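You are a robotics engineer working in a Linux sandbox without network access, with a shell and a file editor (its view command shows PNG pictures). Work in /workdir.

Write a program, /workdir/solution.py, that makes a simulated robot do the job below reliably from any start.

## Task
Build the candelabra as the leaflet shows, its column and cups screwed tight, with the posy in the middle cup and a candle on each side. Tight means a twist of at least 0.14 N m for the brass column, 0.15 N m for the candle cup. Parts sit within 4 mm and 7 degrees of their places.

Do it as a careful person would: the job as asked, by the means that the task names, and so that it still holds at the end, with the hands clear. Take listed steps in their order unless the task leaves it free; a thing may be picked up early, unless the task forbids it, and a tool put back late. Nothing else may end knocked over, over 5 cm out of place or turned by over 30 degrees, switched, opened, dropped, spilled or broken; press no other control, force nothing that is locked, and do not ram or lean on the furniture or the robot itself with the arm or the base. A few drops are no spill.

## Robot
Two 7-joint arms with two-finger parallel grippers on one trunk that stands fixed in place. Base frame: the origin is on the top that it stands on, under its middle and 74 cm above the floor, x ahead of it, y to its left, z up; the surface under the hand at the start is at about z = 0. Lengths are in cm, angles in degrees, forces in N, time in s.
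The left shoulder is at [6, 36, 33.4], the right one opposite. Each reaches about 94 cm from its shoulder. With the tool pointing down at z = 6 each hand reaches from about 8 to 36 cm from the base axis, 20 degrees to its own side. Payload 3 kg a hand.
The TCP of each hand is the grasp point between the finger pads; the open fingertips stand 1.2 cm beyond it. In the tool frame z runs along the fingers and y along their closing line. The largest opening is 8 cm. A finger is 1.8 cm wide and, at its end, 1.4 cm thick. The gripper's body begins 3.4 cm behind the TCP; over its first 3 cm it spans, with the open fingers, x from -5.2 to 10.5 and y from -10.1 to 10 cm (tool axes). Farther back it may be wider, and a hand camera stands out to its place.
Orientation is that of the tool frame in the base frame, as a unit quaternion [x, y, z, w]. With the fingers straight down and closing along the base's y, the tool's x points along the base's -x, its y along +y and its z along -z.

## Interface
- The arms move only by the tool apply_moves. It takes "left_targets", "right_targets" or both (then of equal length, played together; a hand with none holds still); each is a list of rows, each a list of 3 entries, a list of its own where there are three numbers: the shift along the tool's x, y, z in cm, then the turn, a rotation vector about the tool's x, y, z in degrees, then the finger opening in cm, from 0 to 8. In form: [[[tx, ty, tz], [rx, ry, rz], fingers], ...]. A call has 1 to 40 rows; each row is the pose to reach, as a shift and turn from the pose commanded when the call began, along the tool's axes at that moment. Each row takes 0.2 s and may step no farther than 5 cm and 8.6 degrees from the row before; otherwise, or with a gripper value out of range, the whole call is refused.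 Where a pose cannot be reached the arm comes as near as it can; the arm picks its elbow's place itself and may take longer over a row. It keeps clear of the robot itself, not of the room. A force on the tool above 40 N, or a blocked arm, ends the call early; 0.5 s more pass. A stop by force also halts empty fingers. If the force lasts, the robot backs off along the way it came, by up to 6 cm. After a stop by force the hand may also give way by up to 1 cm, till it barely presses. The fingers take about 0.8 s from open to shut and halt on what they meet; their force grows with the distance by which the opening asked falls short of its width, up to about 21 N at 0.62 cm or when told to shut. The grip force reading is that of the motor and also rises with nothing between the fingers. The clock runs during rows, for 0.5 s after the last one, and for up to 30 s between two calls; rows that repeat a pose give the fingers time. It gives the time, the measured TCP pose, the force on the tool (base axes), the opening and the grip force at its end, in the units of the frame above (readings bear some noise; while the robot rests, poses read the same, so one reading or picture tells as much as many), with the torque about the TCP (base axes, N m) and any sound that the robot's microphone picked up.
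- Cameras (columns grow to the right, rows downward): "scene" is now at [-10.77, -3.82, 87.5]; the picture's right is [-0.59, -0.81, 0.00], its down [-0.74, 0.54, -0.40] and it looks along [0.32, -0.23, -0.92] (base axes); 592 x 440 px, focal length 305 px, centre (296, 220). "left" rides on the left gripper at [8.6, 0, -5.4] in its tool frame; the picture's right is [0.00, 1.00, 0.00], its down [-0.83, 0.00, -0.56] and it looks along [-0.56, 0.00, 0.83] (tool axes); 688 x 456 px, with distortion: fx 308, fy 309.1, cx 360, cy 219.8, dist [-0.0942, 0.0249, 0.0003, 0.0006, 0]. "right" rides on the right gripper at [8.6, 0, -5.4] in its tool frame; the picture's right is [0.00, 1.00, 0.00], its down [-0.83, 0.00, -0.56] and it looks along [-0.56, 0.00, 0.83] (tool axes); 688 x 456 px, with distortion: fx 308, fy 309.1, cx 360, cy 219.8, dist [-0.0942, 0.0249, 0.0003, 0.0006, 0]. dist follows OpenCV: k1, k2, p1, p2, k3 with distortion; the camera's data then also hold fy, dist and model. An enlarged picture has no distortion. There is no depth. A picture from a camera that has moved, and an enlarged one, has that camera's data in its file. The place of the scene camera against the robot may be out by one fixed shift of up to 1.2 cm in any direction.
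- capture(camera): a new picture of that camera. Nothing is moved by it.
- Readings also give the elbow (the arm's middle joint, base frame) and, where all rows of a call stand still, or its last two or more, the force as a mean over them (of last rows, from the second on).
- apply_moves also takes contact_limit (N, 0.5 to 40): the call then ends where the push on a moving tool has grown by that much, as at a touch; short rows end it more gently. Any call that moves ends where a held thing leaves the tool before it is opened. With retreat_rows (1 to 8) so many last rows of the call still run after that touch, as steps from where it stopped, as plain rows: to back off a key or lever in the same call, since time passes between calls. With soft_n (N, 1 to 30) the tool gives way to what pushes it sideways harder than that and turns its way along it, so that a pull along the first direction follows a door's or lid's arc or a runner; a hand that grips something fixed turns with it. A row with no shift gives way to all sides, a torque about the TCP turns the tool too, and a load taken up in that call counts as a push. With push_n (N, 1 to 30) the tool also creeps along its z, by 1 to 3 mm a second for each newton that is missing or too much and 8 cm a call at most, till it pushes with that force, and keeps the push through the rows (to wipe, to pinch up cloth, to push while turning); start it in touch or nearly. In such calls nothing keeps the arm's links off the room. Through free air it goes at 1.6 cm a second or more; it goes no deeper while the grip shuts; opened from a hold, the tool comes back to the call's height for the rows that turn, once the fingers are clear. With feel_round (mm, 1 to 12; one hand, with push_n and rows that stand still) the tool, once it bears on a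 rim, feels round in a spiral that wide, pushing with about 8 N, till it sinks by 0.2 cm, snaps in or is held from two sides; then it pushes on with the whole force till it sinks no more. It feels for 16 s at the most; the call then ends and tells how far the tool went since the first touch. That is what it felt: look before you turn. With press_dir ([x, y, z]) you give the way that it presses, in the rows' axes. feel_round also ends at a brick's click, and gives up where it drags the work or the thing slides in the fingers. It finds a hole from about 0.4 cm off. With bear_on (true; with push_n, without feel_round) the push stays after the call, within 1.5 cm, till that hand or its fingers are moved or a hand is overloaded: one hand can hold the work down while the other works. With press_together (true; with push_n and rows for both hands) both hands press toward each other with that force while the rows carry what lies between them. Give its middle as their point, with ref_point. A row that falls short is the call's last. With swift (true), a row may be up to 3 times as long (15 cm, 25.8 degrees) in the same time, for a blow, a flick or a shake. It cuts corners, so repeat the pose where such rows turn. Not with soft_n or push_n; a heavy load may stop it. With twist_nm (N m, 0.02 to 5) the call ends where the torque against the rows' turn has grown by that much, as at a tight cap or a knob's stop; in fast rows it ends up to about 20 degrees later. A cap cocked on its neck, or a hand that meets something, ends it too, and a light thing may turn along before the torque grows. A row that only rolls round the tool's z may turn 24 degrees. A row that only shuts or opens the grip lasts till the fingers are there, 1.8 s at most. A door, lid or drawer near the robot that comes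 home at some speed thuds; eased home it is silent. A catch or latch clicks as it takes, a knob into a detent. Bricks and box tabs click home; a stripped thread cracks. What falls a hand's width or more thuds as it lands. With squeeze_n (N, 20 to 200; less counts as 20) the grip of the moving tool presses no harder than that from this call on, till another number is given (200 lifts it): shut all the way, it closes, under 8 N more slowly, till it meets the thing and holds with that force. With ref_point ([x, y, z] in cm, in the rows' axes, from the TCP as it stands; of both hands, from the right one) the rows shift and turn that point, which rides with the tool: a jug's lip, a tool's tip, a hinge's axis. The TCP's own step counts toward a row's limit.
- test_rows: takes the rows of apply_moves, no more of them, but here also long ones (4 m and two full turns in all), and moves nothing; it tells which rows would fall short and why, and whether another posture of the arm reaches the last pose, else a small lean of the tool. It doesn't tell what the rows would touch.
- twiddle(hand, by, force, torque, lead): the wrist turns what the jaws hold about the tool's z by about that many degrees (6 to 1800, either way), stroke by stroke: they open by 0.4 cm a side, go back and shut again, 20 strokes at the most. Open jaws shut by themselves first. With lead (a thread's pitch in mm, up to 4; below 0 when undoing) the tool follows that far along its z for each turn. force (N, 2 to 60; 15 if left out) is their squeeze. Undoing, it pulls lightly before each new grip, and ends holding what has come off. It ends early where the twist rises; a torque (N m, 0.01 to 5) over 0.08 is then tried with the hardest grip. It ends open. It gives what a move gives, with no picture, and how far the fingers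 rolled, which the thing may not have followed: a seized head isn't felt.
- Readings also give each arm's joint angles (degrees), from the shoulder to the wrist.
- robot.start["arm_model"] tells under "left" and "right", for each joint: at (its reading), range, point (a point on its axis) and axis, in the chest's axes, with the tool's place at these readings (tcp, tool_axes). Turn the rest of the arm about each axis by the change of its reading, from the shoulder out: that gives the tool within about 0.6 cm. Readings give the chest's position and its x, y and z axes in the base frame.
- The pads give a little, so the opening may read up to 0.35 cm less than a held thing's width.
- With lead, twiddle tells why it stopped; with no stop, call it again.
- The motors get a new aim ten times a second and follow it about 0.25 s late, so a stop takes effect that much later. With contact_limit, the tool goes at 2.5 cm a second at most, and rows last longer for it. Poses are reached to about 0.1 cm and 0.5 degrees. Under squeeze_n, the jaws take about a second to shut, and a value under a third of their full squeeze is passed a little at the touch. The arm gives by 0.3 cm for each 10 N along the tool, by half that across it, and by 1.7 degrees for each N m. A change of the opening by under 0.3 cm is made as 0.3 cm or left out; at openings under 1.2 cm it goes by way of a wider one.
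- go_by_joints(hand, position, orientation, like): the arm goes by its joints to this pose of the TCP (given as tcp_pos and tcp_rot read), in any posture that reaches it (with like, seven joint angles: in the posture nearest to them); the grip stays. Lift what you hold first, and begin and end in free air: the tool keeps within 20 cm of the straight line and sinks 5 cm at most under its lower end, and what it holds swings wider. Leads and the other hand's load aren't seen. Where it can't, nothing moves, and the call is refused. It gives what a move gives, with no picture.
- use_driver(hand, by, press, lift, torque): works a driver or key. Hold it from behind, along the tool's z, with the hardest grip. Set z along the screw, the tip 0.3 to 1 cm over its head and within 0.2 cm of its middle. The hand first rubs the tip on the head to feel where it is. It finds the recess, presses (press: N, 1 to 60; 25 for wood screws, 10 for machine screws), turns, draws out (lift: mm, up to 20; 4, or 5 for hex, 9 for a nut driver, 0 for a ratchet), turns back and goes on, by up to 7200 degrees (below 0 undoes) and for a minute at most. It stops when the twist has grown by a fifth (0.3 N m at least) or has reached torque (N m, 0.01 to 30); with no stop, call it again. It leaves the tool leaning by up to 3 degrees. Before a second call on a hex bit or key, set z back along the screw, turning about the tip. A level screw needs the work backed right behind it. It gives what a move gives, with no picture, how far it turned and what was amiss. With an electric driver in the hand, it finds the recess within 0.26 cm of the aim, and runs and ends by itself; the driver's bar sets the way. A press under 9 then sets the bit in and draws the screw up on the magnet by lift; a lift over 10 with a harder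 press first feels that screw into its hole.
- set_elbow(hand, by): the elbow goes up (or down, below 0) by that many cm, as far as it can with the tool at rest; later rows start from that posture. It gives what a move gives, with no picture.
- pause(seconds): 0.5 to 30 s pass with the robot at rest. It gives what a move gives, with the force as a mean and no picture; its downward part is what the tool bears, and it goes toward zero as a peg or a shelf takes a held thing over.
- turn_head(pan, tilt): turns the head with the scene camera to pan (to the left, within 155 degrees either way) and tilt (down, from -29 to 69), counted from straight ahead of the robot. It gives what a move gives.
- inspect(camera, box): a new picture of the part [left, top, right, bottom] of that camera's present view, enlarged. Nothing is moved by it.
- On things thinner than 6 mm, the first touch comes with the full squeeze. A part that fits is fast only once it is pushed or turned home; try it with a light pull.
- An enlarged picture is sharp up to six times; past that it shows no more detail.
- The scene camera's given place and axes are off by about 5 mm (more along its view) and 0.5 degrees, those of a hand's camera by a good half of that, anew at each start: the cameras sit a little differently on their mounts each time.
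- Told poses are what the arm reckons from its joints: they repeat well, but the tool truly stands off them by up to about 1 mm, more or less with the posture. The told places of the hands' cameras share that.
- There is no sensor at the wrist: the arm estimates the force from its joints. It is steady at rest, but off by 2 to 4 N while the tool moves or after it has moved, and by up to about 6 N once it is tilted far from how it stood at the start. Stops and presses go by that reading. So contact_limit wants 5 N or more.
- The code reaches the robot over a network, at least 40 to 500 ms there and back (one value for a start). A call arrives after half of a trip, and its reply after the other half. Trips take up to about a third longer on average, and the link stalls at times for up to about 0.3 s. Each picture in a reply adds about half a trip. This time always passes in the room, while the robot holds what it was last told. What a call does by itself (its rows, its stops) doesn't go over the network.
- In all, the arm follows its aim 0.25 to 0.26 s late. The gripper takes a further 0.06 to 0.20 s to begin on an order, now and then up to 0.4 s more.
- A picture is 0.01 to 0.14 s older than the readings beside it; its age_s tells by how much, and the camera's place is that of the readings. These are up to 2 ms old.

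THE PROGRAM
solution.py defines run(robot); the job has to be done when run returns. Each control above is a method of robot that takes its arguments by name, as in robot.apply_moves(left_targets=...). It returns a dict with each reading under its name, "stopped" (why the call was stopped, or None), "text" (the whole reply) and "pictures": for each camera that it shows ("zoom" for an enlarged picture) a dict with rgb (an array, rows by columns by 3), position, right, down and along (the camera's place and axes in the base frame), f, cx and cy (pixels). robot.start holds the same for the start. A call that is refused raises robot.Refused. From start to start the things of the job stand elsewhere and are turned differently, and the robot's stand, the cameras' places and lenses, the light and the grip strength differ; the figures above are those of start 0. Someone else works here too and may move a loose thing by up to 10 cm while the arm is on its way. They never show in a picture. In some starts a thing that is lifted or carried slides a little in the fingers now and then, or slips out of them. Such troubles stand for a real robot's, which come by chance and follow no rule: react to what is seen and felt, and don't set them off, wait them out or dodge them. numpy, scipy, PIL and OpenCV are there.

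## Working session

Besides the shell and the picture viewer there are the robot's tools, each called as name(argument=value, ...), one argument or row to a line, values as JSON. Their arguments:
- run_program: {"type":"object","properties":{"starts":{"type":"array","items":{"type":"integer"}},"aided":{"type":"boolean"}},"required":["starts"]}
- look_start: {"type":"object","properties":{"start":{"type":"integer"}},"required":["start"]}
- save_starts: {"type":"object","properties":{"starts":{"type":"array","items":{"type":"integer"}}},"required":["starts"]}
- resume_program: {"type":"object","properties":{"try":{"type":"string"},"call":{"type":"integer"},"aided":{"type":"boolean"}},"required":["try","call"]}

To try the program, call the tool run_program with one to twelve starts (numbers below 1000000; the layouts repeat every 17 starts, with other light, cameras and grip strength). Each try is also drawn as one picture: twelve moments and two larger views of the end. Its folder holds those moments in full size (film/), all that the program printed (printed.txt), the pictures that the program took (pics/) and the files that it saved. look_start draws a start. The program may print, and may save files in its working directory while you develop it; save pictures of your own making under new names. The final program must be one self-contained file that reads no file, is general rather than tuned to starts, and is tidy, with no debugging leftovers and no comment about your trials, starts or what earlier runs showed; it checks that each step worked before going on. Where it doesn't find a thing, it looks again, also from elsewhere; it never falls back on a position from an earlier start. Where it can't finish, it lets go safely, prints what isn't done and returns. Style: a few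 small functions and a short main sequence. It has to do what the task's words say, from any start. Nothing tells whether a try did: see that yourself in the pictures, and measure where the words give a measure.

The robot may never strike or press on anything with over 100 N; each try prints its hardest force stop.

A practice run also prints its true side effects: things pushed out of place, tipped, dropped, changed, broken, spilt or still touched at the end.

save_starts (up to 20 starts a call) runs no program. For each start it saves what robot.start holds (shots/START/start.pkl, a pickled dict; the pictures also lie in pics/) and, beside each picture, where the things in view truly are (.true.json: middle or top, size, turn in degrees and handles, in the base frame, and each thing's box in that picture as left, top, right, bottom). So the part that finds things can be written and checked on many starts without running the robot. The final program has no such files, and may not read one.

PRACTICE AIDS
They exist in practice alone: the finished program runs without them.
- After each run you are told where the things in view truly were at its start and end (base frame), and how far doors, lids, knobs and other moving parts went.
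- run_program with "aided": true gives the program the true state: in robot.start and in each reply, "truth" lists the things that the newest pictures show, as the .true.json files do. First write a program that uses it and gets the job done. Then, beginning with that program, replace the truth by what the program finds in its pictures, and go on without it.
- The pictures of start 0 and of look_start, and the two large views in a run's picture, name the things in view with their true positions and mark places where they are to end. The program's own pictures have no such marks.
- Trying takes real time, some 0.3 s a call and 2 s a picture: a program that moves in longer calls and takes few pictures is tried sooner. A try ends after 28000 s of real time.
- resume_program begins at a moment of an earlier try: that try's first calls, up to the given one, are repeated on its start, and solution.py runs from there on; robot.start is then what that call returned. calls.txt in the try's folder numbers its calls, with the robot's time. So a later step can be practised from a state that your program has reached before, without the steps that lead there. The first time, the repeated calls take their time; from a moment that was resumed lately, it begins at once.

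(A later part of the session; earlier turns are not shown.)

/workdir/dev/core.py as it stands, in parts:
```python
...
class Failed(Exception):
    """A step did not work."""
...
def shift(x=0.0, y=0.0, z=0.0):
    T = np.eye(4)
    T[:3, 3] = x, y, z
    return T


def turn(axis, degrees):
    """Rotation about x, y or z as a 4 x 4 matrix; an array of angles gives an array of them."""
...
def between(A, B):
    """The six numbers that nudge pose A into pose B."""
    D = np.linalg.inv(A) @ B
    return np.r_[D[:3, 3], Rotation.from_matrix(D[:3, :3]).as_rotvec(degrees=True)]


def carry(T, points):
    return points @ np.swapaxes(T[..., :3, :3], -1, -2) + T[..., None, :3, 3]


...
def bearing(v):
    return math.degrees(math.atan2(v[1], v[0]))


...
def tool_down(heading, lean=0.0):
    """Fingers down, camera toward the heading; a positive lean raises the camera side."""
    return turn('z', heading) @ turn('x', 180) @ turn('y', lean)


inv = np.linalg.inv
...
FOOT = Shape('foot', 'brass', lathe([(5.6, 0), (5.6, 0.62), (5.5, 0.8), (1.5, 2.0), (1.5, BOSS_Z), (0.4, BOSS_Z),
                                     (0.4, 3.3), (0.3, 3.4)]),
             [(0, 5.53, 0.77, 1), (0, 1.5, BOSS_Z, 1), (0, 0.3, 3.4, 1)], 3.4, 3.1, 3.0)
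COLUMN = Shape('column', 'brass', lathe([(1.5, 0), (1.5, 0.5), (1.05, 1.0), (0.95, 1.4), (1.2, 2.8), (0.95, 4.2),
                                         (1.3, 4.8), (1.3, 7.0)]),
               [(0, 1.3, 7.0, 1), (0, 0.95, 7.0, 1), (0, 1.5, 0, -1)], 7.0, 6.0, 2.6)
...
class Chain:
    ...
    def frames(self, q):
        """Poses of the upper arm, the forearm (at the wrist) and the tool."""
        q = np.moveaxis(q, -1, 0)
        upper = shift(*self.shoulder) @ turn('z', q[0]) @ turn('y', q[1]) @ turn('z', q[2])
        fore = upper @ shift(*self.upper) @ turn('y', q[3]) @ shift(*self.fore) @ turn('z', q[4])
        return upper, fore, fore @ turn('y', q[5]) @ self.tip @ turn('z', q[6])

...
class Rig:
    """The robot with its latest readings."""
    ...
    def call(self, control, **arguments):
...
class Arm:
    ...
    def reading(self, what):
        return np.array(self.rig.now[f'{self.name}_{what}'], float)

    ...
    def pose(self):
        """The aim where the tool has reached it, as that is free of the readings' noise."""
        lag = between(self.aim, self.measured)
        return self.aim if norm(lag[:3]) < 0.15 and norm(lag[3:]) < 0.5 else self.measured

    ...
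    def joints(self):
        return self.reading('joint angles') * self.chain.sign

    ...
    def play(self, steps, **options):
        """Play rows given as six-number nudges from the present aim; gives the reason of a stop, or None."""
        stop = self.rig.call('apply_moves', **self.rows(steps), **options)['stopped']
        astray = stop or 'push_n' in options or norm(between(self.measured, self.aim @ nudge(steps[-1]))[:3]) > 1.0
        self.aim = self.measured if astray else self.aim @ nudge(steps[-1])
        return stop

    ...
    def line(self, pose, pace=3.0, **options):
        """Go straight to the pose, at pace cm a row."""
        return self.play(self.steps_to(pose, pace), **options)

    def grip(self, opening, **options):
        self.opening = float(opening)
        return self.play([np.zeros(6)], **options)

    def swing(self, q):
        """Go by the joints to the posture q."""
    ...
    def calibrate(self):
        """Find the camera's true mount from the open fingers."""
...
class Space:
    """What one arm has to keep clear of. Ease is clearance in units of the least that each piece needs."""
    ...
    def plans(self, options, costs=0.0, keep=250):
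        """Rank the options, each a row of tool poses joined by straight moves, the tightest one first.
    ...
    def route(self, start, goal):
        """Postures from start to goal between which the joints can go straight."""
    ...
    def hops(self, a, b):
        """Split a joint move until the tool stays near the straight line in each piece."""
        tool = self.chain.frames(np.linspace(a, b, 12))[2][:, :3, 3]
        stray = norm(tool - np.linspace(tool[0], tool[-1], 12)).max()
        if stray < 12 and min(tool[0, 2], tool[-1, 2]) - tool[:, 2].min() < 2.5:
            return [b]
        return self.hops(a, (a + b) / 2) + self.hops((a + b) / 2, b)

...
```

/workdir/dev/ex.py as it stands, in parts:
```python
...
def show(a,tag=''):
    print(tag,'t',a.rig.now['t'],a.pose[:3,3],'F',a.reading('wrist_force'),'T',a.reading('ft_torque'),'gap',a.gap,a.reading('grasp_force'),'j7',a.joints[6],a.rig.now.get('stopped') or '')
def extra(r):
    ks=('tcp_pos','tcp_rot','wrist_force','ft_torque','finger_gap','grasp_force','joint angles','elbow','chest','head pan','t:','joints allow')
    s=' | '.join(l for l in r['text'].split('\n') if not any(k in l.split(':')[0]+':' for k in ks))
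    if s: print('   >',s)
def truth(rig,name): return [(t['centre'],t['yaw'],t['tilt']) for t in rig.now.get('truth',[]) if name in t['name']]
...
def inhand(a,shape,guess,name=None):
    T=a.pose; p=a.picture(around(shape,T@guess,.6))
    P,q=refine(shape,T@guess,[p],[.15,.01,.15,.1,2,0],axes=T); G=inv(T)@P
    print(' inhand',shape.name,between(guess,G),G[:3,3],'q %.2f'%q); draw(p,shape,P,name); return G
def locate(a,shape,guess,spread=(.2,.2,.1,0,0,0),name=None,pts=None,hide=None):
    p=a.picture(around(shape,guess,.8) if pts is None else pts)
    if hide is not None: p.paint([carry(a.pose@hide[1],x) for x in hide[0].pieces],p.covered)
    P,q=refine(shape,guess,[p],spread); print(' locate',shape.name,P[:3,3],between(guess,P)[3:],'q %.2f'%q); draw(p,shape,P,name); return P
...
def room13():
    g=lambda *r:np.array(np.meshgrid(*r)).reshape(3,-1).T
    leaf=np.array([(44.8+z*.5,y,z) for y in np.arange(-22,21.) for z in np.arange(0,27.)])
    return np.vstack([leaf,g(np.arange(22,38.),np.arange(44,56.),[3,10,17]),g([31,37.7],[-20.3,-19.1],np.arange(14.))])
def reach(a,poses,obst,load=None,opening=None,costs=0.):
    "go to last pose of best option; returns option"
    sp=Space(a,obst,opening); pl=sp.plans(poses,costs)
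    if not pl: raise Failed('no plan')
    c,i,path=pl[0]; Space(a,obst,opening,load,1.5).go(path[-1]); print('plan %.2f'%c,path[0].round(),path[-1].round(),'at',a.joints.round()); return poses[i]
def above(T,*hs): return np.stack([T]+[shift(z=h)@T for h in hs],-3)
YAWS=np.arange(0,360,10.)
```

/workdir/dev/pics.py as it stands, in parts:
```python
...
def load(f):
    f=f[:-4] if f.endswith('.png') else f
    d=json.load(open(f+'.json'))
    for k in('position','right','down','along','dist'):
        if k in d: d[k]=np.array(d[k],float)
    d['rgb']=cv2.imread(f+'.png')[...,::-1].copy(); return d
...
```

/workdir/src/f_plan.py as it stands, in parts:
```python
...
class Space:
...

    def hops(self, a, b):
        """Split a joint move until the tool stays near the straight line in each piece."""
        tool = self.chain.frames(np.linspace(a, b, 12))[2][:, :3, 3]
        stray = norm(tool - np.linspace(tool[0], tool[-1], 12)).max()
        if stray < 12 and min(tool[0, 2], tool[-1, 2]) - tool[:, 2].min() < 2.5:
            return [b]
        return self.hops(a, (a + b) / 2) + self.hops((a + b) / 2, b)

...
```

```bash
cd /workdir && cat runs/009_start13/calls.txt | cut -c1-420; cat runs/009_start13/printed.txt | cut -c1-300; ls runs/009_start13/pics; ./py -c "
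import pickle
s=pickle.load(open('shots/13/start.pkl','rb'))
print(s['arm_model']['right']); print(s['text'])"
```

```text
1 0.1 s capture
2 0.2 s inspect
3 0.3 s inspect
4 0.5 s capture
5 0.6 s inspect
6 0.8 s inspect
7 2.6 s go_by_joints
8 7.5 s go_by_joints
9 7.5 s capture
10 9.6 s go_by_joints
11 10.6 s apply_moves
12 12.4 s apply_moves
13 13.5 s apply_moves
14 14.9 s apply_moves
15 15.0 s inspect
plan 1.62 [ 30. -53.   0. 153.   0.  80.   0.] [ 30. -53.   0. 153.   0.  80.   0.] at [ 29. -53.   1. 153.   1.  80.  -0.]
plan 1.77 [  74.    1.  -32.  121.   29.   94. -145.] [  74.    1.  -32.  121.   29.   94. -145.] at [  48.    1.   -6.  121.   29.   94. -145.]
plan 2.25 [  57.   32.   20.  109.  -25.   66. -195.] [  57.   32.   20.  109.  -25.   66. -195.] at [  55.   32.   22.  109.  -26.   66. -194.]
shut t 13.5 [23.   15.99  1.5 ] F [ 0.4  2.2 -1.1] T [-0.25  0.11 -0.01] gap 2.58 36.9 j7 -190.3 
lift t 14.9 [23.   15.99 13.5 ] F [-1.  -0.2 -2.7] T [0.21 0.16 0.11] gap 2.58 36.9 j7 -195.6 
 inhand column [-0.02 -0.   -0.06 -0.   -0.13 -0.01] [-5.42  0.    2.46] q 0.96
Traceback (most recent call last):
  File "/workdir/dev/core.py", line 469, in call
    reply = getattr(self.robot, control)(**arguments)
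Refused: it found no way there; nothing moved

During handling of the above exception, another exception occurred:

Traceback (most recent call last):
  File "solution.py", line 16, in run
    T=reach(a,above(S@turn('z',YAWS)@inv(H),4,8),np.vstack([O,carry(F,FOOT.cloud)]),carry(H,COLUMN.cloud))[0]
      ~~~~~^^^^^^^^^^^^^^^^^^^^^^^^^^^^^^^^^^^^^^^^^^^^^^^^^^^^^^^^^^^^^^^^^^^^^^^^^^^^^^^^^^^^^^^^^^^^^^^
  File "/workdir/dev/ex.py", line 45, in reach
    c,i,path=pl[0]; Space(a,obst,opening,load,1.5).go(path[-1]); print('plan %.2f'%c,path[0].round(),path[-1].round(),'at',a.joints.round()); return poses[i]
                    ~~~~~~~~~~~~~~~~~~~~~~~~~~~~~~~~~^^^^^^^^^^
  File "/workdir/dev/core.py", line 703, in go
    stop = self.arm.swing(q)
  File "/workdir/dev/core.py", line 532, in swing
    stop = self.rig.call('go_by_joints', hand=self.name, position=pose[:3, 3].tolist(),
           ~~~~~~~~~~~~~^^^^^^^^^^^^^^^^^^^^^^^^^^^^^^^^^^^^^^^^^^^^^^^^^^^^^^^^^^^^^^^
  File "/workdir/dev/core.py", line 471, in call
    raise Failed(f'{control} was refused: {refusal}')
core.Failed: go_by_joints was refused: it found no way there; nothing moved
000_left.json
000_left.png
000_right.json
000_right.png
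000_scene.json
000_scene.png
001_left.json
001_left.png
002_zoom.json
002_zoom.png
003_zoom.json
003_zoom.png
004_right.json
004_right.png
005_zoom.json
005_zoom.png
006_zoom.json
006_zoom.png
010_right.json
010_right.png
017_zoom.json
017_zoom.png
{'at': [21.46, 6.27, 5.08, 110.65, -0.62, 63.12, 26.81], 'range': [[-164.0, 164.0], [-99.0, 99.0], [-164.0, 164.0], [6.0, 174.0], [-164.0, 164.0], [-33.0, 179.0], [-209.0, 119.0]], 'point': [[6.0, -36.0, 0.0], [6.0, -36.0, 0.0], [9.21, -34.74, 31.41], [16.55, -31.07, 30.52], [50.49, -14.03, 20.51], [50.49, -14.03, 20.51], [58.34, -10.07, 9.81]], 'axis': [[0.0, 0.0, 1.0], [-0.3658, 0.9307, 0.0], [0.1016, 0.0399, 0.994], [-0.4463, 0.8948, 0.0097], [0.7962, 0.402, -0.4522], [-0.4507, 0.8927, 0.0], [-0.0001, -0.0001, -1.0]], 'slides': [False, False, False, False, False, False, False], 'tcp': [58.34, -10.07, -0.19], 'tool_axes': [[-1.0, 0.0004, 0.0001], [0.0004, 1.0, -0.0001], [-0.0001, -0.0001, -1.0]]}
t: 0.0
left_tcp_pos: [46.43, 37.67, 30.0]
left_tcp_rot: [0.0, 1.0, 0.0, -0.001]
left_wrist_force: [0.0, 0.0, 0.0]
left_ft_torque: [0.0, 0.0, 0.0]
left_finger_gap: 8.01
left_grasp_force: 0.2
left_joint angles: [-3.8, -22.7, 1.3, 147.3, 0.6, 55.5, -2.9]
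left_elbow: [1.39, 35.5, 65.7]
right_tcp_pos: [58.34, -10.07, 33.22]
right_tcp_rot: [0.0, 1.0, 0.0, 0.0]
right_wrist_force: [0.0, 0.0, 0.0]
right_ft_torque: [0.0, 0.0, 0.0]
right_finger_gap: 8.01
right_grasp_force: 0.0
right_joint angles: [21.5, 6.3, 5.1, 110.6, -0.6, 63.1, 26.8]
right_elbow: [16.51, -31.1, 63.9]
chest position: [-0.0, 0.01, 33.4]
chest axes: [[1.0, 0.0, 0.0], [0.0, 1.0, 0.0], [0.0, 0.0, 1.0]]
head pan, tilt: [11.7, 70.8]
```

```bash
cd /workdir && cat > solution.py <<'EOF'
import sys; sys.path.insert(0,'/workdir/dev')
from ex import *
def tryswing(a,q,tag=''):
    T=a.chain.frames(q)[2]
    try: s=a.swing(q); print(tag,'ok',s,q.round(),T[:3,3],'at',a.joints.round(),'t',a.rig.now['t']); return True
    except Failed as e: print(tag,'REF',q.round(),T[:3,3],T[:3,2],e); return False
def run(robot):
    rig=Rig(robot); L,a=rig.arms; O=room13()
    F=shift(24.8,-2.1,0)
    reach(L,above(shift(30,50,40)@tool_down(YAWS)),O)
    C=shift(23.7,13.7,1.42)@turn('z',107)@turn('y',92)@shift(z=-3.5)
    G=shift(*(C@shift(z=5.9))[:2,3],1.5)@tool_down(107,-25)
    reach(a,above((shift(z=9)@G)[None]),O)
    a.opening=5; a.line(shift(z=3)@G); a.line(G,contact_limit=8); a.grip(0); show(a,'shut')
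    H=inv(G)@C; a.line(shift(z=12)@G); show(a,'lift')
    S=shift(20,14,0); O2=np.vstack([O,carry(F,FOOT.cloud)])
    opts=above(S@turn('z',YAWS)@inv(H),4,8)
    pl=Space(a,O2).plans(opts); c,i,path=pl[0]; print(c,i,path.round())
    sp=Space(a,O2,None,carry(H,COLUMN.cloud),1.5); way=sp.route(a.joints,path[-1]); print(np.array(way).round())
    for p,q in zip(way,way[1:]):
        for h in sp.hops(p,q):
            if not tryswing(a,h,'hop'):
                p0=a.joints
                for t in np.linspace(0,1,7)[1:]: tryswing(a,p0+(h-p0)*t,' sub')
EOF
```

```text
(no output)
```

run_program(
  starts=[13],
)

```text
start 13: the program crashed; ended at 8 s after 3 calls; force stops 0; side effects: none; picture: runs/010_start13/film.png
truly, at the start (base frame, cm): candelabra foot middle [24.8, -2.1, 1.7], turned -92.0 degrees; candelabra branch middle [41.5, 0.9, 1.3], turned -91.0 degrees; drip dish middle [21.7, 32.5, 2.2], turned 90.0 degrees; drip dish middle [28.7, 32.5, 2.2], turned 90.0 degrees; drip dish middle [35.7, 32.5, 2.2], turned 90.0 degrees; short dinner candle middle [31.0, -20.3, 7.1], turned 100.0 degrees; short dinner candle middle [37.7, -19.1, 7.1], turned 100.0 degrees; taped posy middle [6.0, -17.1, 1.9], turned -154.0 degrees; brass column middle [23.7, 13.7, 1.4], turned 107.0 degrees; candle cup middle [7.3, 22.2, 1.7], turned 167.0 degrees; candle cup middle [34.8, 16.7, 1.7], turned -98.0 degrees; candle cup middle [39.8, 21.9, 1.7], turned 30.0 degrees; white rose middle [31.8, 46.0, 8.9], turned 90.0 degrees; red ranunculus middle [35.4, 52.0, 8.7], turned 90.0 degrees; candelabra leaflet middle [54.4, -1.2, 13.3], turned -91.0 degrees; purple rose middle [28.3, 52.0, 8.9], turned 90.0 degrees
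truly, at the end (base frame, cm): candelabra foot middle [24.8, -2.1, 1.7], turned -92.0 degrees; candelabra branch middle [41.5, 0.9, 1.3], turned -91.0 degrees; drip dish middle [21.7, 32.5, 2.2], turned 90.0 degrees; drip dish middle [35.7, 32.5, 2.2], turned 90.0 degrees; short dinner candle middle [31.0, -20.3, 7.1], turned 100.0 degrees; short dinner candle middle [37.7, -19.1, 7.1], turned 100.0 degrees; taped posy middle [6.0, -17.1, 1.9], turned -154.0 degrees; brass column middle [23.7, 13.7, 1.4], turned 107.0 degrees; candle cup middle [7.3, 22.2, 1.7], turned 167.0 degrees; candle cup middle [34.8, 16.7, 1.7], turned -98.0 degrees; candle cup middle [39.8, 21.9, 1.7], turned 30.0 degrees; parts board middle [28.7, 29.5, 0.8], turned -90.0 degrees; branch holder middle [35.1, 2.7, 1.5], turned -95.0 degrees; purple rose middle [28.3, 52.0, 8.9], turned 90.0 degrees; white rose middle [31.8, 46.0, 8.9], turned 90.0 degrees; red ranunculus middle [35.4, 52.0, 8.7], turned 90.0 degrees
plan 1.62 [ 30. -53.   0. 153.   0.  80.   0.] [ 30. -53.   0. 153.   0.  80.   0.] at [ 29. -53.   1. 153.   1.  80.  -1.]
Traceback (most recent call last):
  File "/workdir/dev/core.py", line 469, in call
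    reply = getattr(self.robot, control)(**arguments)
Refused: it found no way there; nothing moved

During handling of the above exception, another exception occurred:

Traceback (most recent call last):
  File "solution.py", line 13, in run
    reach(a,above((shift(z=9)@G)[None]),O)
    ~~~~~^^^^^^^^^^^^^^^^^^^^^^^^^^^^^^^^^
  File "/workdir/dev/ex.py", line 45, in reach
    c,i,path=pl[0]; Space(a,obst,opening,load,1.5).go(path[-1]); print('plan %.2f'%c,path[0].round(),path[-1].round(),'at',a.joints.round()); return poses[i]
                    ~~~~~~~~~~~~~~~~~~~~~~~~~~~~~~~~~^^^^^^^^^^
  File "/workdir/dev/core.py", line 703, in go
    stop = self.arm.swing(q)
  File "/workdir/dev/core.py", line 532, in swing
    stop = self.rig.call('go_by_joints', hand=self.name, position=pose[:3, 3].tolist(),
           ~~~~~~~~~~~~~^^^^^^^^^^^^^^^^^^^^^^^^^^^^^^^^^^^^^^^^^^^^^^^^^^^^^^^^^^^^^^^
  File "/workdir/dev/core.py", line 471, in call
    raise Failed(f'{control} was refused: {refusal}')
core.Failed: go_by_joints was refused: it found no way there; nothing moved
```

View /workdir/runs/009_start13/pics/010_right.png

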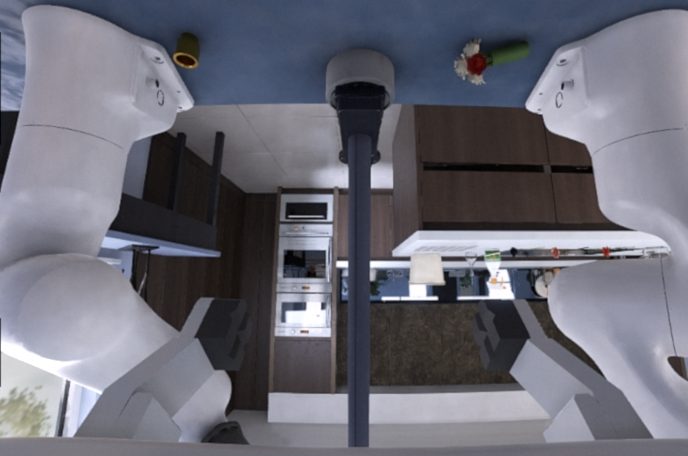

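```bash
cd /workdir && cat > solution.py <<'EOF'
import sys; sys.path.insert(0,'/workdir/dev')
from ex import *
def tryswing(a,q,tag=''):
    T=a.chain.frames(q)[2]
    try: s=a.swing(q); print(tag,'ok',s,q.round(),T[:3,3],'at',a.joints.round(),'t',a.rig.now['t']); return True
    except Failed as e: print(tag,'REF',q.round(),T[:3,3],T[:3,2],str(e)[25:]); return False
def go(sp,goal):
    a=sp.arm; way=sp.route(a.joints,goal); print('way',np.array(way).round())
    for p,q in zip(way,way[1:]):
        for h in sp.hops(p,q):
            if not tryswing(a,h,'hop'):
                p0=a.joints
                for t in np.linspace(0,1,5)[1:]: tryswing(a,p0+(h-p0)*t,' sub')
def run(robot):
    rig=Rig(robot); L,a=rig.arms; O=room13()
    F=shift(24.8,-2.1,0)
    reach(L,above(shift(30,50,40)@tool_down(YAWS)),O)
    q=L.joints
    for j in (100,-70,110,-100,110,-140,110,-200,0):
        q[6]=j; tryswing(L,q,'j7')
    C=shift(23.7,13.7,1.42)@turn('z',107)@turn('y',92)@shift(z=-3.5)
    G=shift(*(C@shift(z=5.9))[:2,3],1.5)@tool_down(107,-25)
    sp=Space(a,O); go(sp,sp.plans(above((shift(z=9)@G)[None]))[0][2][0])
    a.opening=5; a.line(shift(z=3)@G); a.line(G,contact_limit=8); a.grip(0); show(a,'shut')
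    H=inv(G)@C; a.line(shift(z=12)@G); show(a,'lift')
    S=shift(20,14,0); O2=np.vstack([O,carry(F,FOOT.cloud)])
    opts=above(S@turn('z',YAWS)@inv(H),4,8)
    pl=Space(a,O2).plans(opts); c,i,path=pl[0]; print(c,i,path.round())
    go(Space(a,O2,None,carry(H,COLUMN.cloud),1.5),path[-1])
EOF
```

```text
(no output)
```

run_program(
  starts=[13],
)

```text
start 13: the program ran to its end; ended at 64 s after 20 calls; force stops 0; side effects: cb column is still touched; picture: runs/011_start13/film.png
truly, at the start (base frame, cm): candelabra foot middle [24.8, -2.1, 1.7], turned -92.0 degrees; candelabra branch middle [41.5, 0.9, 1.3], turned -91.0 degrees; drip dish middle [21.7, 32.5, 2.2], turned 90.0 degrees; drip dish middle [28.7, 32.5, 2.2], turned 90.0 degrees; drip dish middle [35.7, 32.5, 2.2], turned 90.0 degrees; short dinner candle middle [31.0, -20.3, 7.1], turned 100.0 degrees; short dinner candle middle [37.7, -19.1, 7.1], turned 100.0 degrees; taped posy middle [6.0, -17.1, 1.9], turned -154.0 degrees; brass column middle [23.7, 13.7, 1.4], turned 107.0 degrees; candle cup middle [7.3, 22.2, 1.7], turned 167.0 degrees; candle cup middle [34.8, 16.7, 1.7], turned -98.0 degrees; candle cup middle [39.8, 21.9, 1.7], turned 30.0 degrees; white rose middle [31.8, 46.0, 8.9], turned 90.0 degrees; red ranunculus middle [35.4, 52.0, 8.7], turned 90.0 degrees; candelabra leaflet middle [54.4, -1.2, 13.3], turned -91.0 degrees; purple rose middle [28.3, 52.0, 8.9], turned 90.0 degrees
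truly, at the end (base frame, cm): candelabra foot middle [24.8, -2.1, 1.7], turned -92.0 degrees; candelabra branch middle [41.5, 0.9, 1.3], turned -91.0 degrees; drip dish middle [21.7, 32.5, 2.2], turned 90.0 degrees; drip dish middle [28.7, 32.5, 2.2], turned 90.0 degrees; drip dish middle [35.7, 32.5, 2.2], turned 90.0 degrees; short dinner candle middle [31.0, -20.3, 7.1], turned 100.0 degrees; short dinner candle middle [37.7, -19.1, 7.1], turned 100.0 degrees; taped posy middle [6.0, -17.1, 1.9], turned -154.0 degrees; brass column middle [20.0, 14.1, 11.5], turned -30.0 degrees; candle cup middle [7.3, 22.2, 1.7], turned 167.0 degrees; candle cup middle [34.8, 16.7, 1.7], turned -98.0 degrees; candle cup middle [39.8, 21.9, 1.7], turned 30.0 degrees; parts board middle [28.7, 29.5, 0.8], turned -90.0 degrees; branch holder middle [35.1, 2.7, 1.5], turned -95.0 degrees; purple rose middle [28.3, 52.0, 8.9], turned 90.0 degrees; white rose middle [31.8, 46.0, 8.9], turned 90.0 degrees
plan 1.62 [ 30. -53.   0. 153.   0.  80.   0.] [ 30. -53.   0. 153.   0.  80.   0.] at [ 29. -53.   1. 153.   1.  80.  -0.]
j7 ok None [ 29. -53.   1. 153.   1.  80. 100.] [29.98 50.05 40.01] at [ 28. -53.   2. 153.   2.  80.  99.] t 4.8
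j7 ok None [ 29. -53.   1. 153.   1.  80. -70.] [29.98 50.05 40.01] at [ 30. -53.   0. 153.   0.  80. -69.] t 9.5
j7 ok None [ 29. -53.   1. 153.   1.  80. 110.] [29.98 50.05 40.01] at [ 28. -53.   2. 153.   2.  80. 109.] t 14.5
j7 ok None [  29.  -53.    1.  153.    1.   80. -100.] [29.98 50.05 40.01] at [ 30. -53.   0. 153.   0.  80. -99.] t 20.1
j7 ok None [ 29. -53.   1. 153.   1.  80. 110.] [29.98 50.05 40.01] at [ 27. -53.   2. 153.   2.  80. 109.] t 25.8
j7 ok None [  29.  -53.    1.  153.    1.   80. -140.] [29.98 50.05 40.01] at [  63.  -59.  -23.  152.  -20.   85. -117.] t 31.8
j7 ok None [ 29. -53.   1. 153.   1.  80. 110.] [29.98 50.05 40.01] at [ 27. -53.   2. 153.   2.  80. 109.] t 37.9
j7 ok None [  29.  -53.    1.  153.    1.   80. -200.] [29.98 50.05 40.01] at [-39. -80.  40. 148.  41. 104. 112.] t 40.6
j7 ok None [ 29. -53.   1. 153.   1.  80.   0.] [29.98 50.05 40.01] at [ 28. -53.   2. 153.   1.  80.  -0.] t 44.0
way [[  22.    6.    5.  111.   -1.   63.   27.]
 [  57.   32.   20.  109.  -25.   66. -195.]]
hop ok None [  57.   32.   20.  109.  -25.   66. -195.] [23.   15.99 10.5 ] at [  55.   32.   23.  109.  -26.   66. -194.] t 50.0
shut t 53.9 [23.   15.99  1.5 ] F [ 0.4  0.  -1. ] T [0.03 0.22 0.04] gap 2.58 37.5 j7 -190.9 
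lift t 55.2 [23.   15.99 13.5 ] F [ 1.7  1.3 -4.3] T [-0.03  0.28 -0.02] gap 2.58 36.7 j7 -195.1 
2.378996474890176 15 [[ 40.  37.  17. 123.  70.  62.  25.]
 [ 39.  31.  18. 126.  70.  64.  28.]
 [ 38.  25.  18. 128.  70.  66.  32.]]
way [[  53.   29.   24.  109.  -25.   69. -195.]
 [  38.   25.   18.  128.   70.   66.   32.]]
hop REF [ 38.  25.  18. 128.  70.  66.  32.] [20.14 13.92 13.89] [-0.8   0.46 -0.39]  it found no way there; nothing moved
 sub ok None [  50.   28.   23.  114.   -2.   68. -138.] [19.81 12.5  11.83] at [  50.   28.   22.  114.   -1.   68. -139.] t 57.5
 sub ok None [ 46.  27.  21. 119.  22.  67. -82.] [17.48 11.58 11.83] at [ 48.  27.  19. 118.  23.  68. -82.] t 59.6
 sub ok None [ 42.  26.  20. 123.  46.  67. -25.] [17.35 12.49 12.79] at [ 41.  27.  21. 123.  46.  66. -25.] t 61.7
 sub ok None [ 38.  25.  18. 128.  70.  66.  32.] [20.14 13.92 13.89] at [ 39.  25.  18. 128.  70.  66.  32.] t 63.8
```

```bash
cd /workdir && python3 - <<'EOF'
s=open('src/f_plan.py').read()
i=s.index('    def hops(')
s=s[:i]+'''    def hop(self, goal, depth=0):
        """Go straight by the joints, in pieces short enough for the arm to keep to the posture asked."""
        start = self.arm.joints
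        count = math.ceil((abs(goal - start) / [45, 35, 45, 45, 50, 50, 85]).max())
        for q in np.linspace(start, goal, max(count, 1 + depth) + 1)[1:]:
            try:
                stop = self.arm.swing(q)
            except Failed:
                if depth >= 3:
                    raise
                return self.hop(goal, depth + 1)
            if stop:
                raise Failed(f'stopped on the way: {stop}')

    def go(self, goal):
        """Bring the arm to the posture along a clear route."""
        for q in self.route(self.arm.joints, goal)[1:]:
            self.hop(q)
'''
open('src/f_plan.py','w').write(s)
EOF
./build; cat build
cat > solution.py <<'EOF'
import sys; sys.path.insert(0,'/workdir/dev')
from ex import *
def run(robot):
    rig=Rig(robot); L,a=rig.arms; O=room13()
    for h in rig.arms: h.calibrate()
    F=shift(24.8,-2.1,0)
    reach(L,above(shift(30,50,40)@tool_down(YAWS)),O)
    C=shift(23.7,13.7,1.42)@turn('z',107)@turn('y',92)@shift(z=-3.5)
    G=shift(*(C@shift(z=5.9))[:2,3],1.5)@tool_down(107,-25)
    reach(a,above((shift(z=9)@G)[None]),O)
    a.opening=5; a.line(shift(z=3)@G); a.line(G,contact_limit=8); a.grip(0); show(a,'shut')
    H=inv(G)@C; a.line(shift(z=12)@G); show(a,'lift')
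    H=inhand(a,COLUMN,H,'b.png')
    S=shift(20,14,0)
    T=reach(a,above(S@turn('z',YAWS)@inv(H),4,8),np.vstack([O,carry(F,FOOT.cloud)]),carry(H,COLUMN.cloud))[0]
    H2=inhand(a,COLUMN,H,'c.png')
    a.line(shift(z=1)@T); show(a,'above'); a.line(shift(z=-.5)@T,contact_limit=5); show(a,'touch'); print(T[2,3])
    a.grip(6); a.line(a.aim@shift(z=-4)); a.line(shift(z=6)@a.aim)
    G=reach(a,above(S@shift(z=6)@tool_down(YAWS),6),np.vstack([O,carry(S@shift(z=-2),COLUMN.cloud)]))[0]
    S=locate(a,COLUMN,S,name='d.png'); print(truth(rig,'column'))
    G[:2,3]=S[:2,3]; a.line(G); a.grip(0); show(a,'shut')
    H=inv(G)@shift(*S[:2,3],0); a.line(shift(z=8)@G); H=inhand(a,COLUMN,H,'e.png')
    reach(a,above((F@shift(z=12.5)@tool_down(0))[None]),O); print(a.joints)
    F=locate(a,FOOT,F,name='f.png',hide=(COLUMN,H)); H=inhand(a,COLUMN,H,'g.png')
    T=shift(*F[:2,3],3.7)@inv(H); T=shift(*F[:2,3],3.7)@turn('z',-bearing(T[:3,0]))@inv(H)
    a.line(T); show(a,'over'); rig.call('capture',camera='right')
    a.line(shift(z=-1.3)@T,contact_limit=5); show(a,'touch'); print('bottom z',(a.pose@H)[2,3])
    for k in range(3):
        a.play([np.r_[0,0,0,0,0,15.*i] for i in range(1,4)],push_n=5,twist_nm=.1); show(a,'roll'); extra(rig.now)
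    rig.call('capture',camera='right'); print(truth(rig,'column'),truth(rig,'foot'))
    r=rig.call('twiddle',hand='right',by=720,force=20,torque=.2,lead=1.25); a.aim=a.measured; show(a,'tw'); extra(r)
    rig.call('capture',camera='right'); print(truth(rig,'column'),truth(rig,'foot'))
EOF
```

```text
#!/bin/bash
cd /workdir; cat src/*.py > dev/core.py
```

run_program(
  starts=[13],
  aided=true,
)

```text
start 13: the program ran to its end; ended at 99 s after 45 calls; force stops 0; side effects: none; picture: runs/012_start13/film.png
truly, at the start (base frame, cm): candelabra foot middle [24.8, -2.1, 1.7], turned -92.0 degrees; candelabra branch middle [41.5, 0.9, 1.3], turned -91.0 degrees; drip dish middle [21.7, 32.5, 2.2], turned 90.0 degrees; drip dish middle [28.7, 32.5, 2.2], turned 90.0 degrees; drip dish middle [35.7, 32.5, 2.2], turned 90.0 degrees; short dinner candle middle [31.0, -20.3, 7.1], turned 100.0 degrees; short dinner candle middle [37.7, -19.1, 7.1], turned 100.0 degrees; taped posy middle [6.0, -17.1, 1.9], turned -154.0 degrees; brass column middle [23.7, 13.7, 1.4], turned 107.0 degrees; candle cup middle [7.3, 22.2, 1.7], turned 167.0 degrees; candle cup middle [34.8, 16.7, 1.7], turned -98.0 degrees; candle cup middle [39.8, 21.9, 1.7], turned 30.0 degrees; white rose middle [31.8, 46.0, 8.9], turned 90.0 degrees; red ranunculus middle [35.4, 52.0, 8.7], turned 90.0 degrees; candelabra leaflet middle [54.4, -1.2, 13.3], turned -91.0 degrees; purple rose middle [28.3, 52.0, 8.9], turned 90.0 degrees
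truly, at the end (base frame, cm): candelabra foot middle [24.8, -2.2, 1.7], turned -92.0 degrees; candelabra branch middle [41.5, 0.9, 1.3], turned -91.0 degrees; drip dish middle [21.7, 32.5, 2.2], turned 90.0 degrees; drip dish middle [28.7, 32.5, 2.2], turned 90.0 degrees; drip dish middle [35.7, 32.5, 2.2], turned 90.0 degrees; taped posy middle [6.0, -17.1, 1.9], turned -154.0 degrees; brass column middle [24.8, -2.2, 6.3], turned -63.0 degrees; candle cup middle [7.3, 22.2, 1.7], turned 167.0 degrees; candle cup middle [34.8, 16.7, 1.7], turned -98.0 degrees; candle cup middle [39.8, 21.9, 1.7], turned 30.0 degrees; branch holder middle [35.1, 2.7, 1.5], turned -95.0 degrees; candle holder block middle [31.0, -20.3, 1.5], turned -80.0 degrees; purple rose middle [28.3, 52.0, 8.9], turned 90.0 degrees; white rose middle [31.8, 46.0, 8.9], turned 90.0 degrees; red ranunculus middle [35.4, 52.0, 8.7], turned 90.0 degrees; pink dahlia middle [24.9, 46.0, 8.6], turned 90.0 degrees
 2.58 36.6 j7 -190.3 
lift t 16.5 [23.   15.99 13.5 ] F [ 0.3  1.1 -3. ] T [ 0.07  0.22 -0.01] gap 2.58 37.0 j7 -195.5 
 inhand column [-0.02 -0.   -0.1  -0.    0.03 -0.01] [-5.46  0.    2.47] q 0.96
plan 2.36 [ 40.  37.  17. 123.  71.  62.  25.] [ 39.  25.  18. 128.  70.  66.  32.] at [ 40.  25.  16. 128.  71.  67.  31.]
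 inhand column [ 0.24 -0.   -0.14 -0.   -2.59 -0.  ] [-5.5   0.    2.75] q 0.99
above t 25.8 [20.12 13.93  7.  ] F [-1.9  2.4 -1.7] T [-0.25  0.02  0.19] gap 2.58 37.4 j7 25.8 
touch t 27.0 [20.12 14.    6.21] F [-2.2  1.2  0.1] T [-0.26 -0.08  0.04] gap 2.58 36.7 j7 25.3 stopped in row 1 (right hand): the force on the tool changed by as much as was asked; the commanded pose now lies on the row's line, as far along as the tool got
5.995134885286845
plan 1.89 [ 44.  28.  28. 131. -29.  26.  15.] [ 38.  20.  35. 133. -21.  33.   9.] at [ 38.  20.  35. 133. -21.  33.   9.]
 locate column [19.83 14.19  0.01] [0. 0. 0.] q 0.92
[([19.8, 14.1, 3.5], -30.0, 0)]
shut t 36.4 [19.83 14.19  6.  ] F [ 0.2  0.6 -0.6] T [-0.03 -0.02 -0.03] gap 2.55 37.4 j7 15.3 
 inhand column [-0.   -0.03  0.05  0.29 -0.06 -0.  ] [ 0.03 -0.    5.95] q 0.95
plan 1.87 [  44.   -2.   17.  159.    1.   23. -120.] [  44.   -2.   17.  159.    1.   23. -120.] at [  32.   -2.   29.  158.    3.   23. -120.]
[  32.3   -2.    29.2  158.5    2.7   23.3 -120.5]
 locate foot [24.82 -2.19  0.1 ] [0. 0. 0.] q 0.91
 inhand column [-0.    0.   -0.01 -0.14  0.03 -0.  ] [0.03 0.   5.96] q 0.95
over t 43.3 [24.77 -2.19  9.66] F [ 0.   1.3 -2.5] T [-0.14  0.18  0.03] gap 2.55 37.4 j7 -114.7 
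touch t 44.6 [24.73 -2.19  9.09] F [-0.3  0.7 -4. ] T [-0.01  0.06 -0.01] gap 2.55 36.7 j7 -113.0 stopped in row 1 (right hand): the force on the tool changed by as much as was asked; the commanded pose now lies on the row's line, as far along as the tool got
bottom z 3.1286060651129626
roll t 46.1 [24.75 -2.14  9.07] F [-1.1 -1.4  2.5] T [ 0.02  0.11 -0.05] gap 2.55 37.0 j7 -69.3 
roll t 47.7 [24.79 -2.15  9.06] F [-2.8  1.1  4.9] T [-0.1   0.03  0.03] gap 2.55 37.0 j7 -25.1 
roll t 48.9 [24.83 -2.17  9.05] F [2.9 0.1 2.3] T [-0.09  0.16 -0.01] gap 2.55 36.7 j7 19.2 
[([24.8, -2.2, 6.6], -65.0, 0)] [([24.8, -2.2, 1.7], -92.0, 0)]
tw t 98.9 [24.75 -2.22  8.73] F [-0.9  1.1 -1.3] T [-0.14 -0.05  0.05] gap 4.03 0.0 j7 22.6 
   > left_mean force: [0.26, -1.34, -1.6] | right_mean force: [-0.88, 0.97, -1.35] | fingers rolled: 720.0 | strokes: 5
[([24.8, -2.2, 6.3], -63.0, 0)] [([24.8, -2.2, 1.7], -92.0, 0)]
```

```bash
cd /workdir && tail -4 runs/012_start13/calls.txt; cat > solution.py <<'EOF'
import sys; sys.path.insert(0,'/workdir/dev')
from ex import *
def run(robot):
    print(list(robot.start.keys()))
    for k in range(3):
        r=robot.twiddle(hand='right',by=900,force=20,torque=.2,lead=1.25); print(r['text'] if k==0 else ''); extra(r); print(r['t'],r['stopped'],r['right_tcp_pos'])
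        r=robot.capture(camera='right'); print([(t['name'],t['centre'],t['yaw']) for t in r['truth'] if 'column' in t['name'] or 'foot' in t['name']])
EOF
```

```text
42 48.9 s apply_moves
43 49.0 s capture
44 98.9 s twiddle
45 99.0 s capture
```

resume_program(
  try="012_start13",
  call=45,
  aided=true,
)

```text
start 13: the program ran to its end; ended at 171 s after 6 calls; force stops 0; side effects: none; picture: runs/013_start13/film.png
truly, at the start (base frame, cm): candelabra foot middle [24.8, -2.1, 1.7], turned -92.0 degrees; candelabra branch middle [41.5, 0.9, 1.3], turned -91.0 degrees; drip dish middle [21.7, 32.5, 2.2], turned 90.0 degrees; drip dish middle [28.7, 32.5, 2.2], turned 90.0 degrees; drip dish middle [35.7, 32.5, 2.2], turned 90.0 degrees; short dinner candle middle [31.0, -20.3, 7.1], turned 100.0 degrees; short dinner candle middle [37.7, -19.1, 7.1], turned 100.0 degrees; taped posy middle [6.0, -17.1, 1.9], turned -154.0 degrees; brass column middle [23.7, 13.7, 1.4], turned 107.0 degrees; candle cup middle [7.3, 22.2, 1.7], turned 167.0 degrees; candle cup middle [34.8, 16.7, 1.7], turned -98.0 degrees; candle cup middle [39.8, 21.9, 1.7], turned 30.0 degrees; white rose middle [31.8, 46.0, 8.9], turned 90.0 degrees; red ranunculus middle [35.4, 52.0, 8.7], turned 90.0 degrees; candelabra leaflet middle [54.4, -1.2, 13.3], turned -91.0 degrees; purple rose middle [28.3, 52.0, 8.9], turned 90.0 degrees
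truly, at the end (base frame, cm): candelabra foot middle [24.7, -2.3, 1.7], turned -99.0 degrees; candelabra branch middle [41.5, 0.9, 1.3], turned -91.0 degrees; drip dish middle [21.7, 32.5, 2.2], turned 90.0 degrees; drip dish middle [28.7, 32.5, 2.2], turned 90.0 degrees; drip dish middle [35.7, 32.5, 2.2], turned 90.0 degrees; taped posy middle [6.0, -17.1, 1.9], turned -154.0 degrees; brass column middle [24.7, -2.3, 6.1], turned 64.0 degrees; candle cup middle [7.3, 22.2, 1.7], turned 167.0 degrees; candle cup middle [34.8, 16.7, 1.7], turned -98.0 degrees; candle cup middle [39.8, 21.9, 1.7], turned 30.0 degrees; branch holder middle [35.1, 2.7, 1.5], turned -95.0 degrees; candle holder block middle [31.0, -20.3, 1.5], turned -80.0 degrees; purple rose middle [28.3, 52.0, 8.9], turned 90.0 degrees; white rose middle [31.8, 46.0, 8.9], turned 90.0 degrees; red ranunculus middle [35.4, 52.0, 8.7], turned 90.0 degrees; pink dahlia middle [24.9, 46.0, 8.6], turned 90.0 degrees
['stopped', 'text', 't', 'left_tcp_pos', 'left_tcp_rot', 'left_wrist_force', 'left_ft_torque', 'left_finger_gap', 'left_grasp_force', 'left_joint angles', 'left_elbow', 'right_tcp_pos', 'right_tcp_rot', 'right_wrist_force', 'right_ft_torque', 'right_finger_gap', 'right_grasp_force', 'right_joint angles', 'right_elbow', 'chest position', 'chest axes', 'head pan, tilt', 'taken', 'truth', 'pictures', 'arm_model']
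t: 146.6
left_tcp_pos: [29.96, 50.01, 40.03]
left_tcp_rot: [-0.256, 0.967, -0.001, 0.001]
left_wrist_force: [0.1, -1.0, -1.8]
left_mean force: [0.11, -0.92, -1.7]
left_ft_torque: [0.29, -0.02, -0.11]
left_finger_gap: 8.01
left_grasp_force: 0.0
left_joint angles: [-29.2, -53.0, -0.9, 152.6, -0.6, 80.3, 0.1]
left_elbow: [-11.81, 26.19, 58.98]
right_tcp_pos: [24.8, -2.15, 8.44]
right_tcp_rot: [-0.462, 0.887, -0.001, -0.001]
right_wrist_force: [-1.2, 0.9, -1.2]
right_mean force: [-1.15, 0.88, -1.16]
right_ft_torque: [-0.07, 0.05, 0.15]
right_finger_gap: 4.0
right_grasp_force: 0.0
right_joint angles: [32.6, 7.1, 25.8, 157.8, -11.0, 16.3, 13.8]
right_elbow: [13.59, -26.91, 63.81]
chest position: [-0.0, 0.01, 33.4]
chest axes: [[1.0, 0.0, 0.0], [0.0, 1.0, 0.0], [0.0, 0.0, 1.0]]
head pan, tilt: [11.7, 70.8]
fingers rolled: 572.0
strokes: 5
stopped: the twist at the wrist rose to the torque asked for
   > left_mean force: [0.11, -0.92, -1.7] | right_mean force: [-1.15, 0.88, -1.16] | fingers rolled: 572.0 | strokes: 5 | stopped: the twist at the wrist rose to the torque asked for
146.6 the twist at the wrist rose to the torque asked for [24.8, -2.15, 8.44]
[('candelabra foot', [24.7, -2.2, 1.7], -95.0), ('brass column', [24.7, -2.2, 6.1], 70.0)]

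   > left_mean force: [0.18, -0.98, -1.91] | right_mean force: [-0.96, 0.43, -0.04] | fingers rolled: 2.0 | strokes: 2 | stopped: the twist at the wrist rose to the torque asked for
159.1 the twist at the wrist rose to the torque asked for [24.78, -2.17, 8.41]
[('candelabra foot', [24.7, -2.2, 1.7], -97.0), ('brass column', [24.7, -2.2, 6.1], 65.0)]

   > left_mean force: [0.11, -0.99, -1.94] | right_mean force: [-0.2, 1.46, -1.54] | fingers rolled: 1.0 | strokes: 2 | stopped: the twist at the wrist rose to the torque asked for
171.3 the twist at the wrist rose to the torque asked for [24.78, -2.19, 8.37]
[('candelabra foot', [24.7, -2.3, 1.7], -99.0), ('brass column', [24.7, -2.3, 6.1], 64.0)]
```

```bash
cd /workdir && cat runs/013_start13/calls.txt | tail -8; cat > solution.py <<'EOF'
import sys; sys.path.insert(0,'/workdir/dev')
from ex import *
def run(robot):
    robot.start['pictures'].setdefault('left',robot.start['pictures'].get('right'))
    rig=Rig(robot); L,a=rig.arms; a.opening=4.0
    def roll(d,n=1,**o):
        a.play([np.r_[0,0,0,0,0,d*(i+1)/n] for i in range(n)],**o); r=rig.now; t1=a.reading('ft_torque')[2]
        rig.call('pause',seconds=.5)
        print(d,'Tz',t1,a.reading('ft_torque')[2],'F',a.reading('wrist_force'),'lag',between(a.aim,a.measured)[5].round(2),r.get('stopped') or '')
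    print('free')
    for d in (-10,-2,2,2,2,2,10,-10): roll(d)
    roll(-5);roll(5)
    a.grip(0); show(a)
    for d in (.3,.3,.3,.3,.3,.5,.5,1,1,2,4,10): roll(d)
    rig.call('capture',camera='right'); print(truth(rig,'column'),truth(rig,'foot'))
    a.grip(4); roll(-5); roll(5); a.grip(0)
    a.play([np.r_[0,0,0,0,0,i] for i in range(1,20)],twist_nm=.15); show(a,'tw'); a.aim=a.measured
    a.grip(4); show(a); roll(-5); roll(5); a.grip(0)
    a.play([np.zeros(6)]*5,push_n=10); show(a,'push'); 
    a.play([np.r_[0,0,0,0,0,i*.5] for i in range(1,20)],push_n=10); show(a,'push');roll(1);roll(1)
    rig.call('capture',camera='right'); print(truth(rig,'column'),truth(rig,'foot'))
EOF
```

```text
44 98.9 s twiddle
45 99.0 s capture
46 146.6 s twiddle
47 146.6 s capture
48 159.1 s twiddle
49 159.2 s capture
50 171.3 s twiddle
51 171.3 s capture
```

resume_program(
  try="013_start13",
  call=47,
  aided=true,
)

```text
start 13: the program ran to its end; ended at 211 s after 66 calls; force stops 0; side effects: cb column is still touched; picture: runs/014_start13/film.png
truly, at the start (base frame, cm): candelabra foot middle [24.8, -2.1, 1.7], turned -92.0 degrees; candelabra branch middle [41.5, 0.9, 1.3], turned -91.0 degrees; drip dish middle [21.7, 32.5, 2.2], turned 90.0 degrees; drip dish middle [28.7, 32.5, 2.2], turned 90.0 degrees; drip dish middle [35.7, 32.5, 2.2], turned 90.0 degrees; short dinner candle middle [31.0, -20.3, 7.1], turned 100.0 degrees; short dinner candle middle [37.7, -19.1, 7.1], turned 100.0 degrees; taped posy middle [6.0, -17.1, 1.9], turned -154.0 degrees; brass column middle [23.7, 13.7, 1.4], turned 107.0 degrees; candle cup middle [7.3, 22.2, 1.7], turned 167.0 degrees; candle cup middle [34.8, 16.7, 1.7], turned -98.0 degrees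; candle cup middle [39.8, 21.9, 1.7], turned 30.0 degrees; white rose middle [31.8, 46.0, 8.9], turned 90.0 degrees; red ranunculus middle [35.4, 52.0, 8.7], turned 90.0 degrees; candelabra leaflet middle [54.4, -1.2, 13.3], turned -91.0 degrees; purple rose middle [28.3, 52.0, 8.9], turned 90.0 degrees
truly, at the end (base frame, cm): candelabra foot middle [24.7, -2.2, 1.7], turned -105.0 degrees; candelabra branch middle [41.5, 0.9, 1.3], turned -91.0 degrees; drip dish middle [21.7, 32.5, 2.2], turned 90.0 degrees; drip dish middle [28.7, 32.5, 2.2], turned 90.0 degrees; drip dish middle [35.7, 32.5, 2.2], turned 90.0 degrees; short dinner candle middle [37.7, -19.1, 7.1], turned 100.0 degrees; taped posy middle [6.0, -17.1, 1.9], turned -154.0 degrees; brass column middle [24.7, -2.2, 6.1], turned 57.0 degrees; candle cup middle [7.3, 22.2, 1.7], turned 167.0 degrees; candle cup middle [34.8, 16.7, 1.7], turned -98.0 degrees; candle cup middle [39.8, 21.9, 1.7], turned 30.0 degrees; branch holder middle [35.1, 2.7, 1.5], turned -95.0 degrees; candle holder block middle [31.0, -20.3, 1.5], turned -80.0 degrees; purple rose middle [28.3, 52.0, 8.9], turned 90.0 degrees; white rose middle [31.8, 46.0, 8.9], turned 90.0 degrees; red ranunculus middle [35.4, 52.0, 8.7], turned 90.0 degrees
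free
-10 Tz -0.09 -0.1 F [-0.2  1.3 -0.9] lag -0.07 
-2 Tz -0.13 -0.12 F [ 0.3  0.  -1.5] lag 0.12 
2 Tz 0.0 -0.01 F [ 0.1  0.6 -1.9] lag -0.07 
2 Tz -0.05 -0.05 F [ 0.2  0.1 -1.7] lag 0.1 
2 Tz 0.0 0.01 F [ 0.3  0.4 -1.6] lag -0.06 
2 Tz -0.05 -0.06 F [-0.2  0.8 -1.5] lag 0.1 
10 Tz -0.04 -0.04 F [ 0.4  1.4 -1.8] lag 0.1 
-10 Tz -0.09 -0.09 F [ 0.3  0.5 -0.2] lag -0.05 
-5 Tz 0.05 0.04 F [-0.1  1.1 -0.4] lag 0.02 
5 Tz -0.02 -0.02 F [-0.6  0.8 -0.2] lag -0.05 
 t 166.4 [24.79 -2.16  8.45] F [-1.3  1.5 -0.4] T [-0.18  0.05 -0.02] gap 2.55 37.5 j7 10.0 
0.3 Tz 0.18 0.17 F [-0.4  1.  -0.1] lag -0.2 
0.3 Tz 0.18 0.16 F [-0.7  0.8  0. ] lag -0.24 
0.3 Tz 0.2 0.17 F [-0.7  0.9 -0.1] lag -0.44 
0.3 Tz 0.21 0.2 F [-0.4  0.9 -0.2] lag -0.33 
0.3 Tz 0.2 0.18 F [-0.4  0.7  0. ] lag -0.37 
0.5 Tz 0.1 0.07 F [-0.1  1.1  0.2] lag -0.1 
0.5 Tz 0.15 0.08 F [-0.7  1.   0.2] lag -0.29 
1 Tz -0.05 -0.11 F [0.  1.3 0.1] lag 0.09 
1 Tz 0.12 0.07 F [0.1 1.1 0.5] lag -0.14 
2 Tz 0.18 0.19 F [0.  0.9 0.3] lag -0.35 
4 Tz 0.24 0.27 F [ 0.5  0.3 -0.1] lag -0.5 
10 Tz 0.32 0.28 F [-0.8 -1.9 -1.5] lag -0.37 
[([24.7, -2.2, 6.1], 58.0, 0)] [([24.7, -2.2, 1.7], -104.0, 0)]
-5 Tz 0.02 -0.01 F [ 0.1  0.9 -1.9] lag 0.2 
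5 Tz -0.03 -0.01 F [ 0.6  1.2 -2.3] lag -0.01 
tw t 195.2 [24.79 -2.13  8.48] F [-0.3  1.7 -1.6] T [-0.18  0.2  -0.1 ] gap 2.55 36.4 j7 29.7 stopped in row 2 (right hand): the torque grew by the amount asked; the commanded pose is now the measured one
 t 196.2 [24.79 -2.13  8.47] F [ 0.   1.5 -1.8] T [-0.18  0.12  0.  ] gap 4.03 0.0 j7 29.3 
-5 Tz -0.02 -0.01 F [-0.3  0.9 -1.5] lag -0.47 
5 Tz 0.0 -0.06 F [-0.6  0.9 -1.8] lag -0.58 
push t 202.6 [24.79 -2.13  8.46] F [-2.5 -2.2  8.8] T [-0.19  0.06  0.01] gap 2.55 37.0 j7 29.3 
push t 207.0 [24.92 -2.07  8.43] F [ 3.6 -3.6 10.6] T [-0.02 -0.03  0.55] gap 2.58 36.8 j7 38.1 
1 Tz 0.48 0.4 F [ 0.9 -4.1 11.5] lag -0.17 
1 Tz 0.49 0.43 F [ 3.4 -3.5 10.6] lag 0.0 
[([24.7, -2.2, 6.1], 57.0, 0)] [([24.7, -2.2, 1.7], -105.0, 0)]
```

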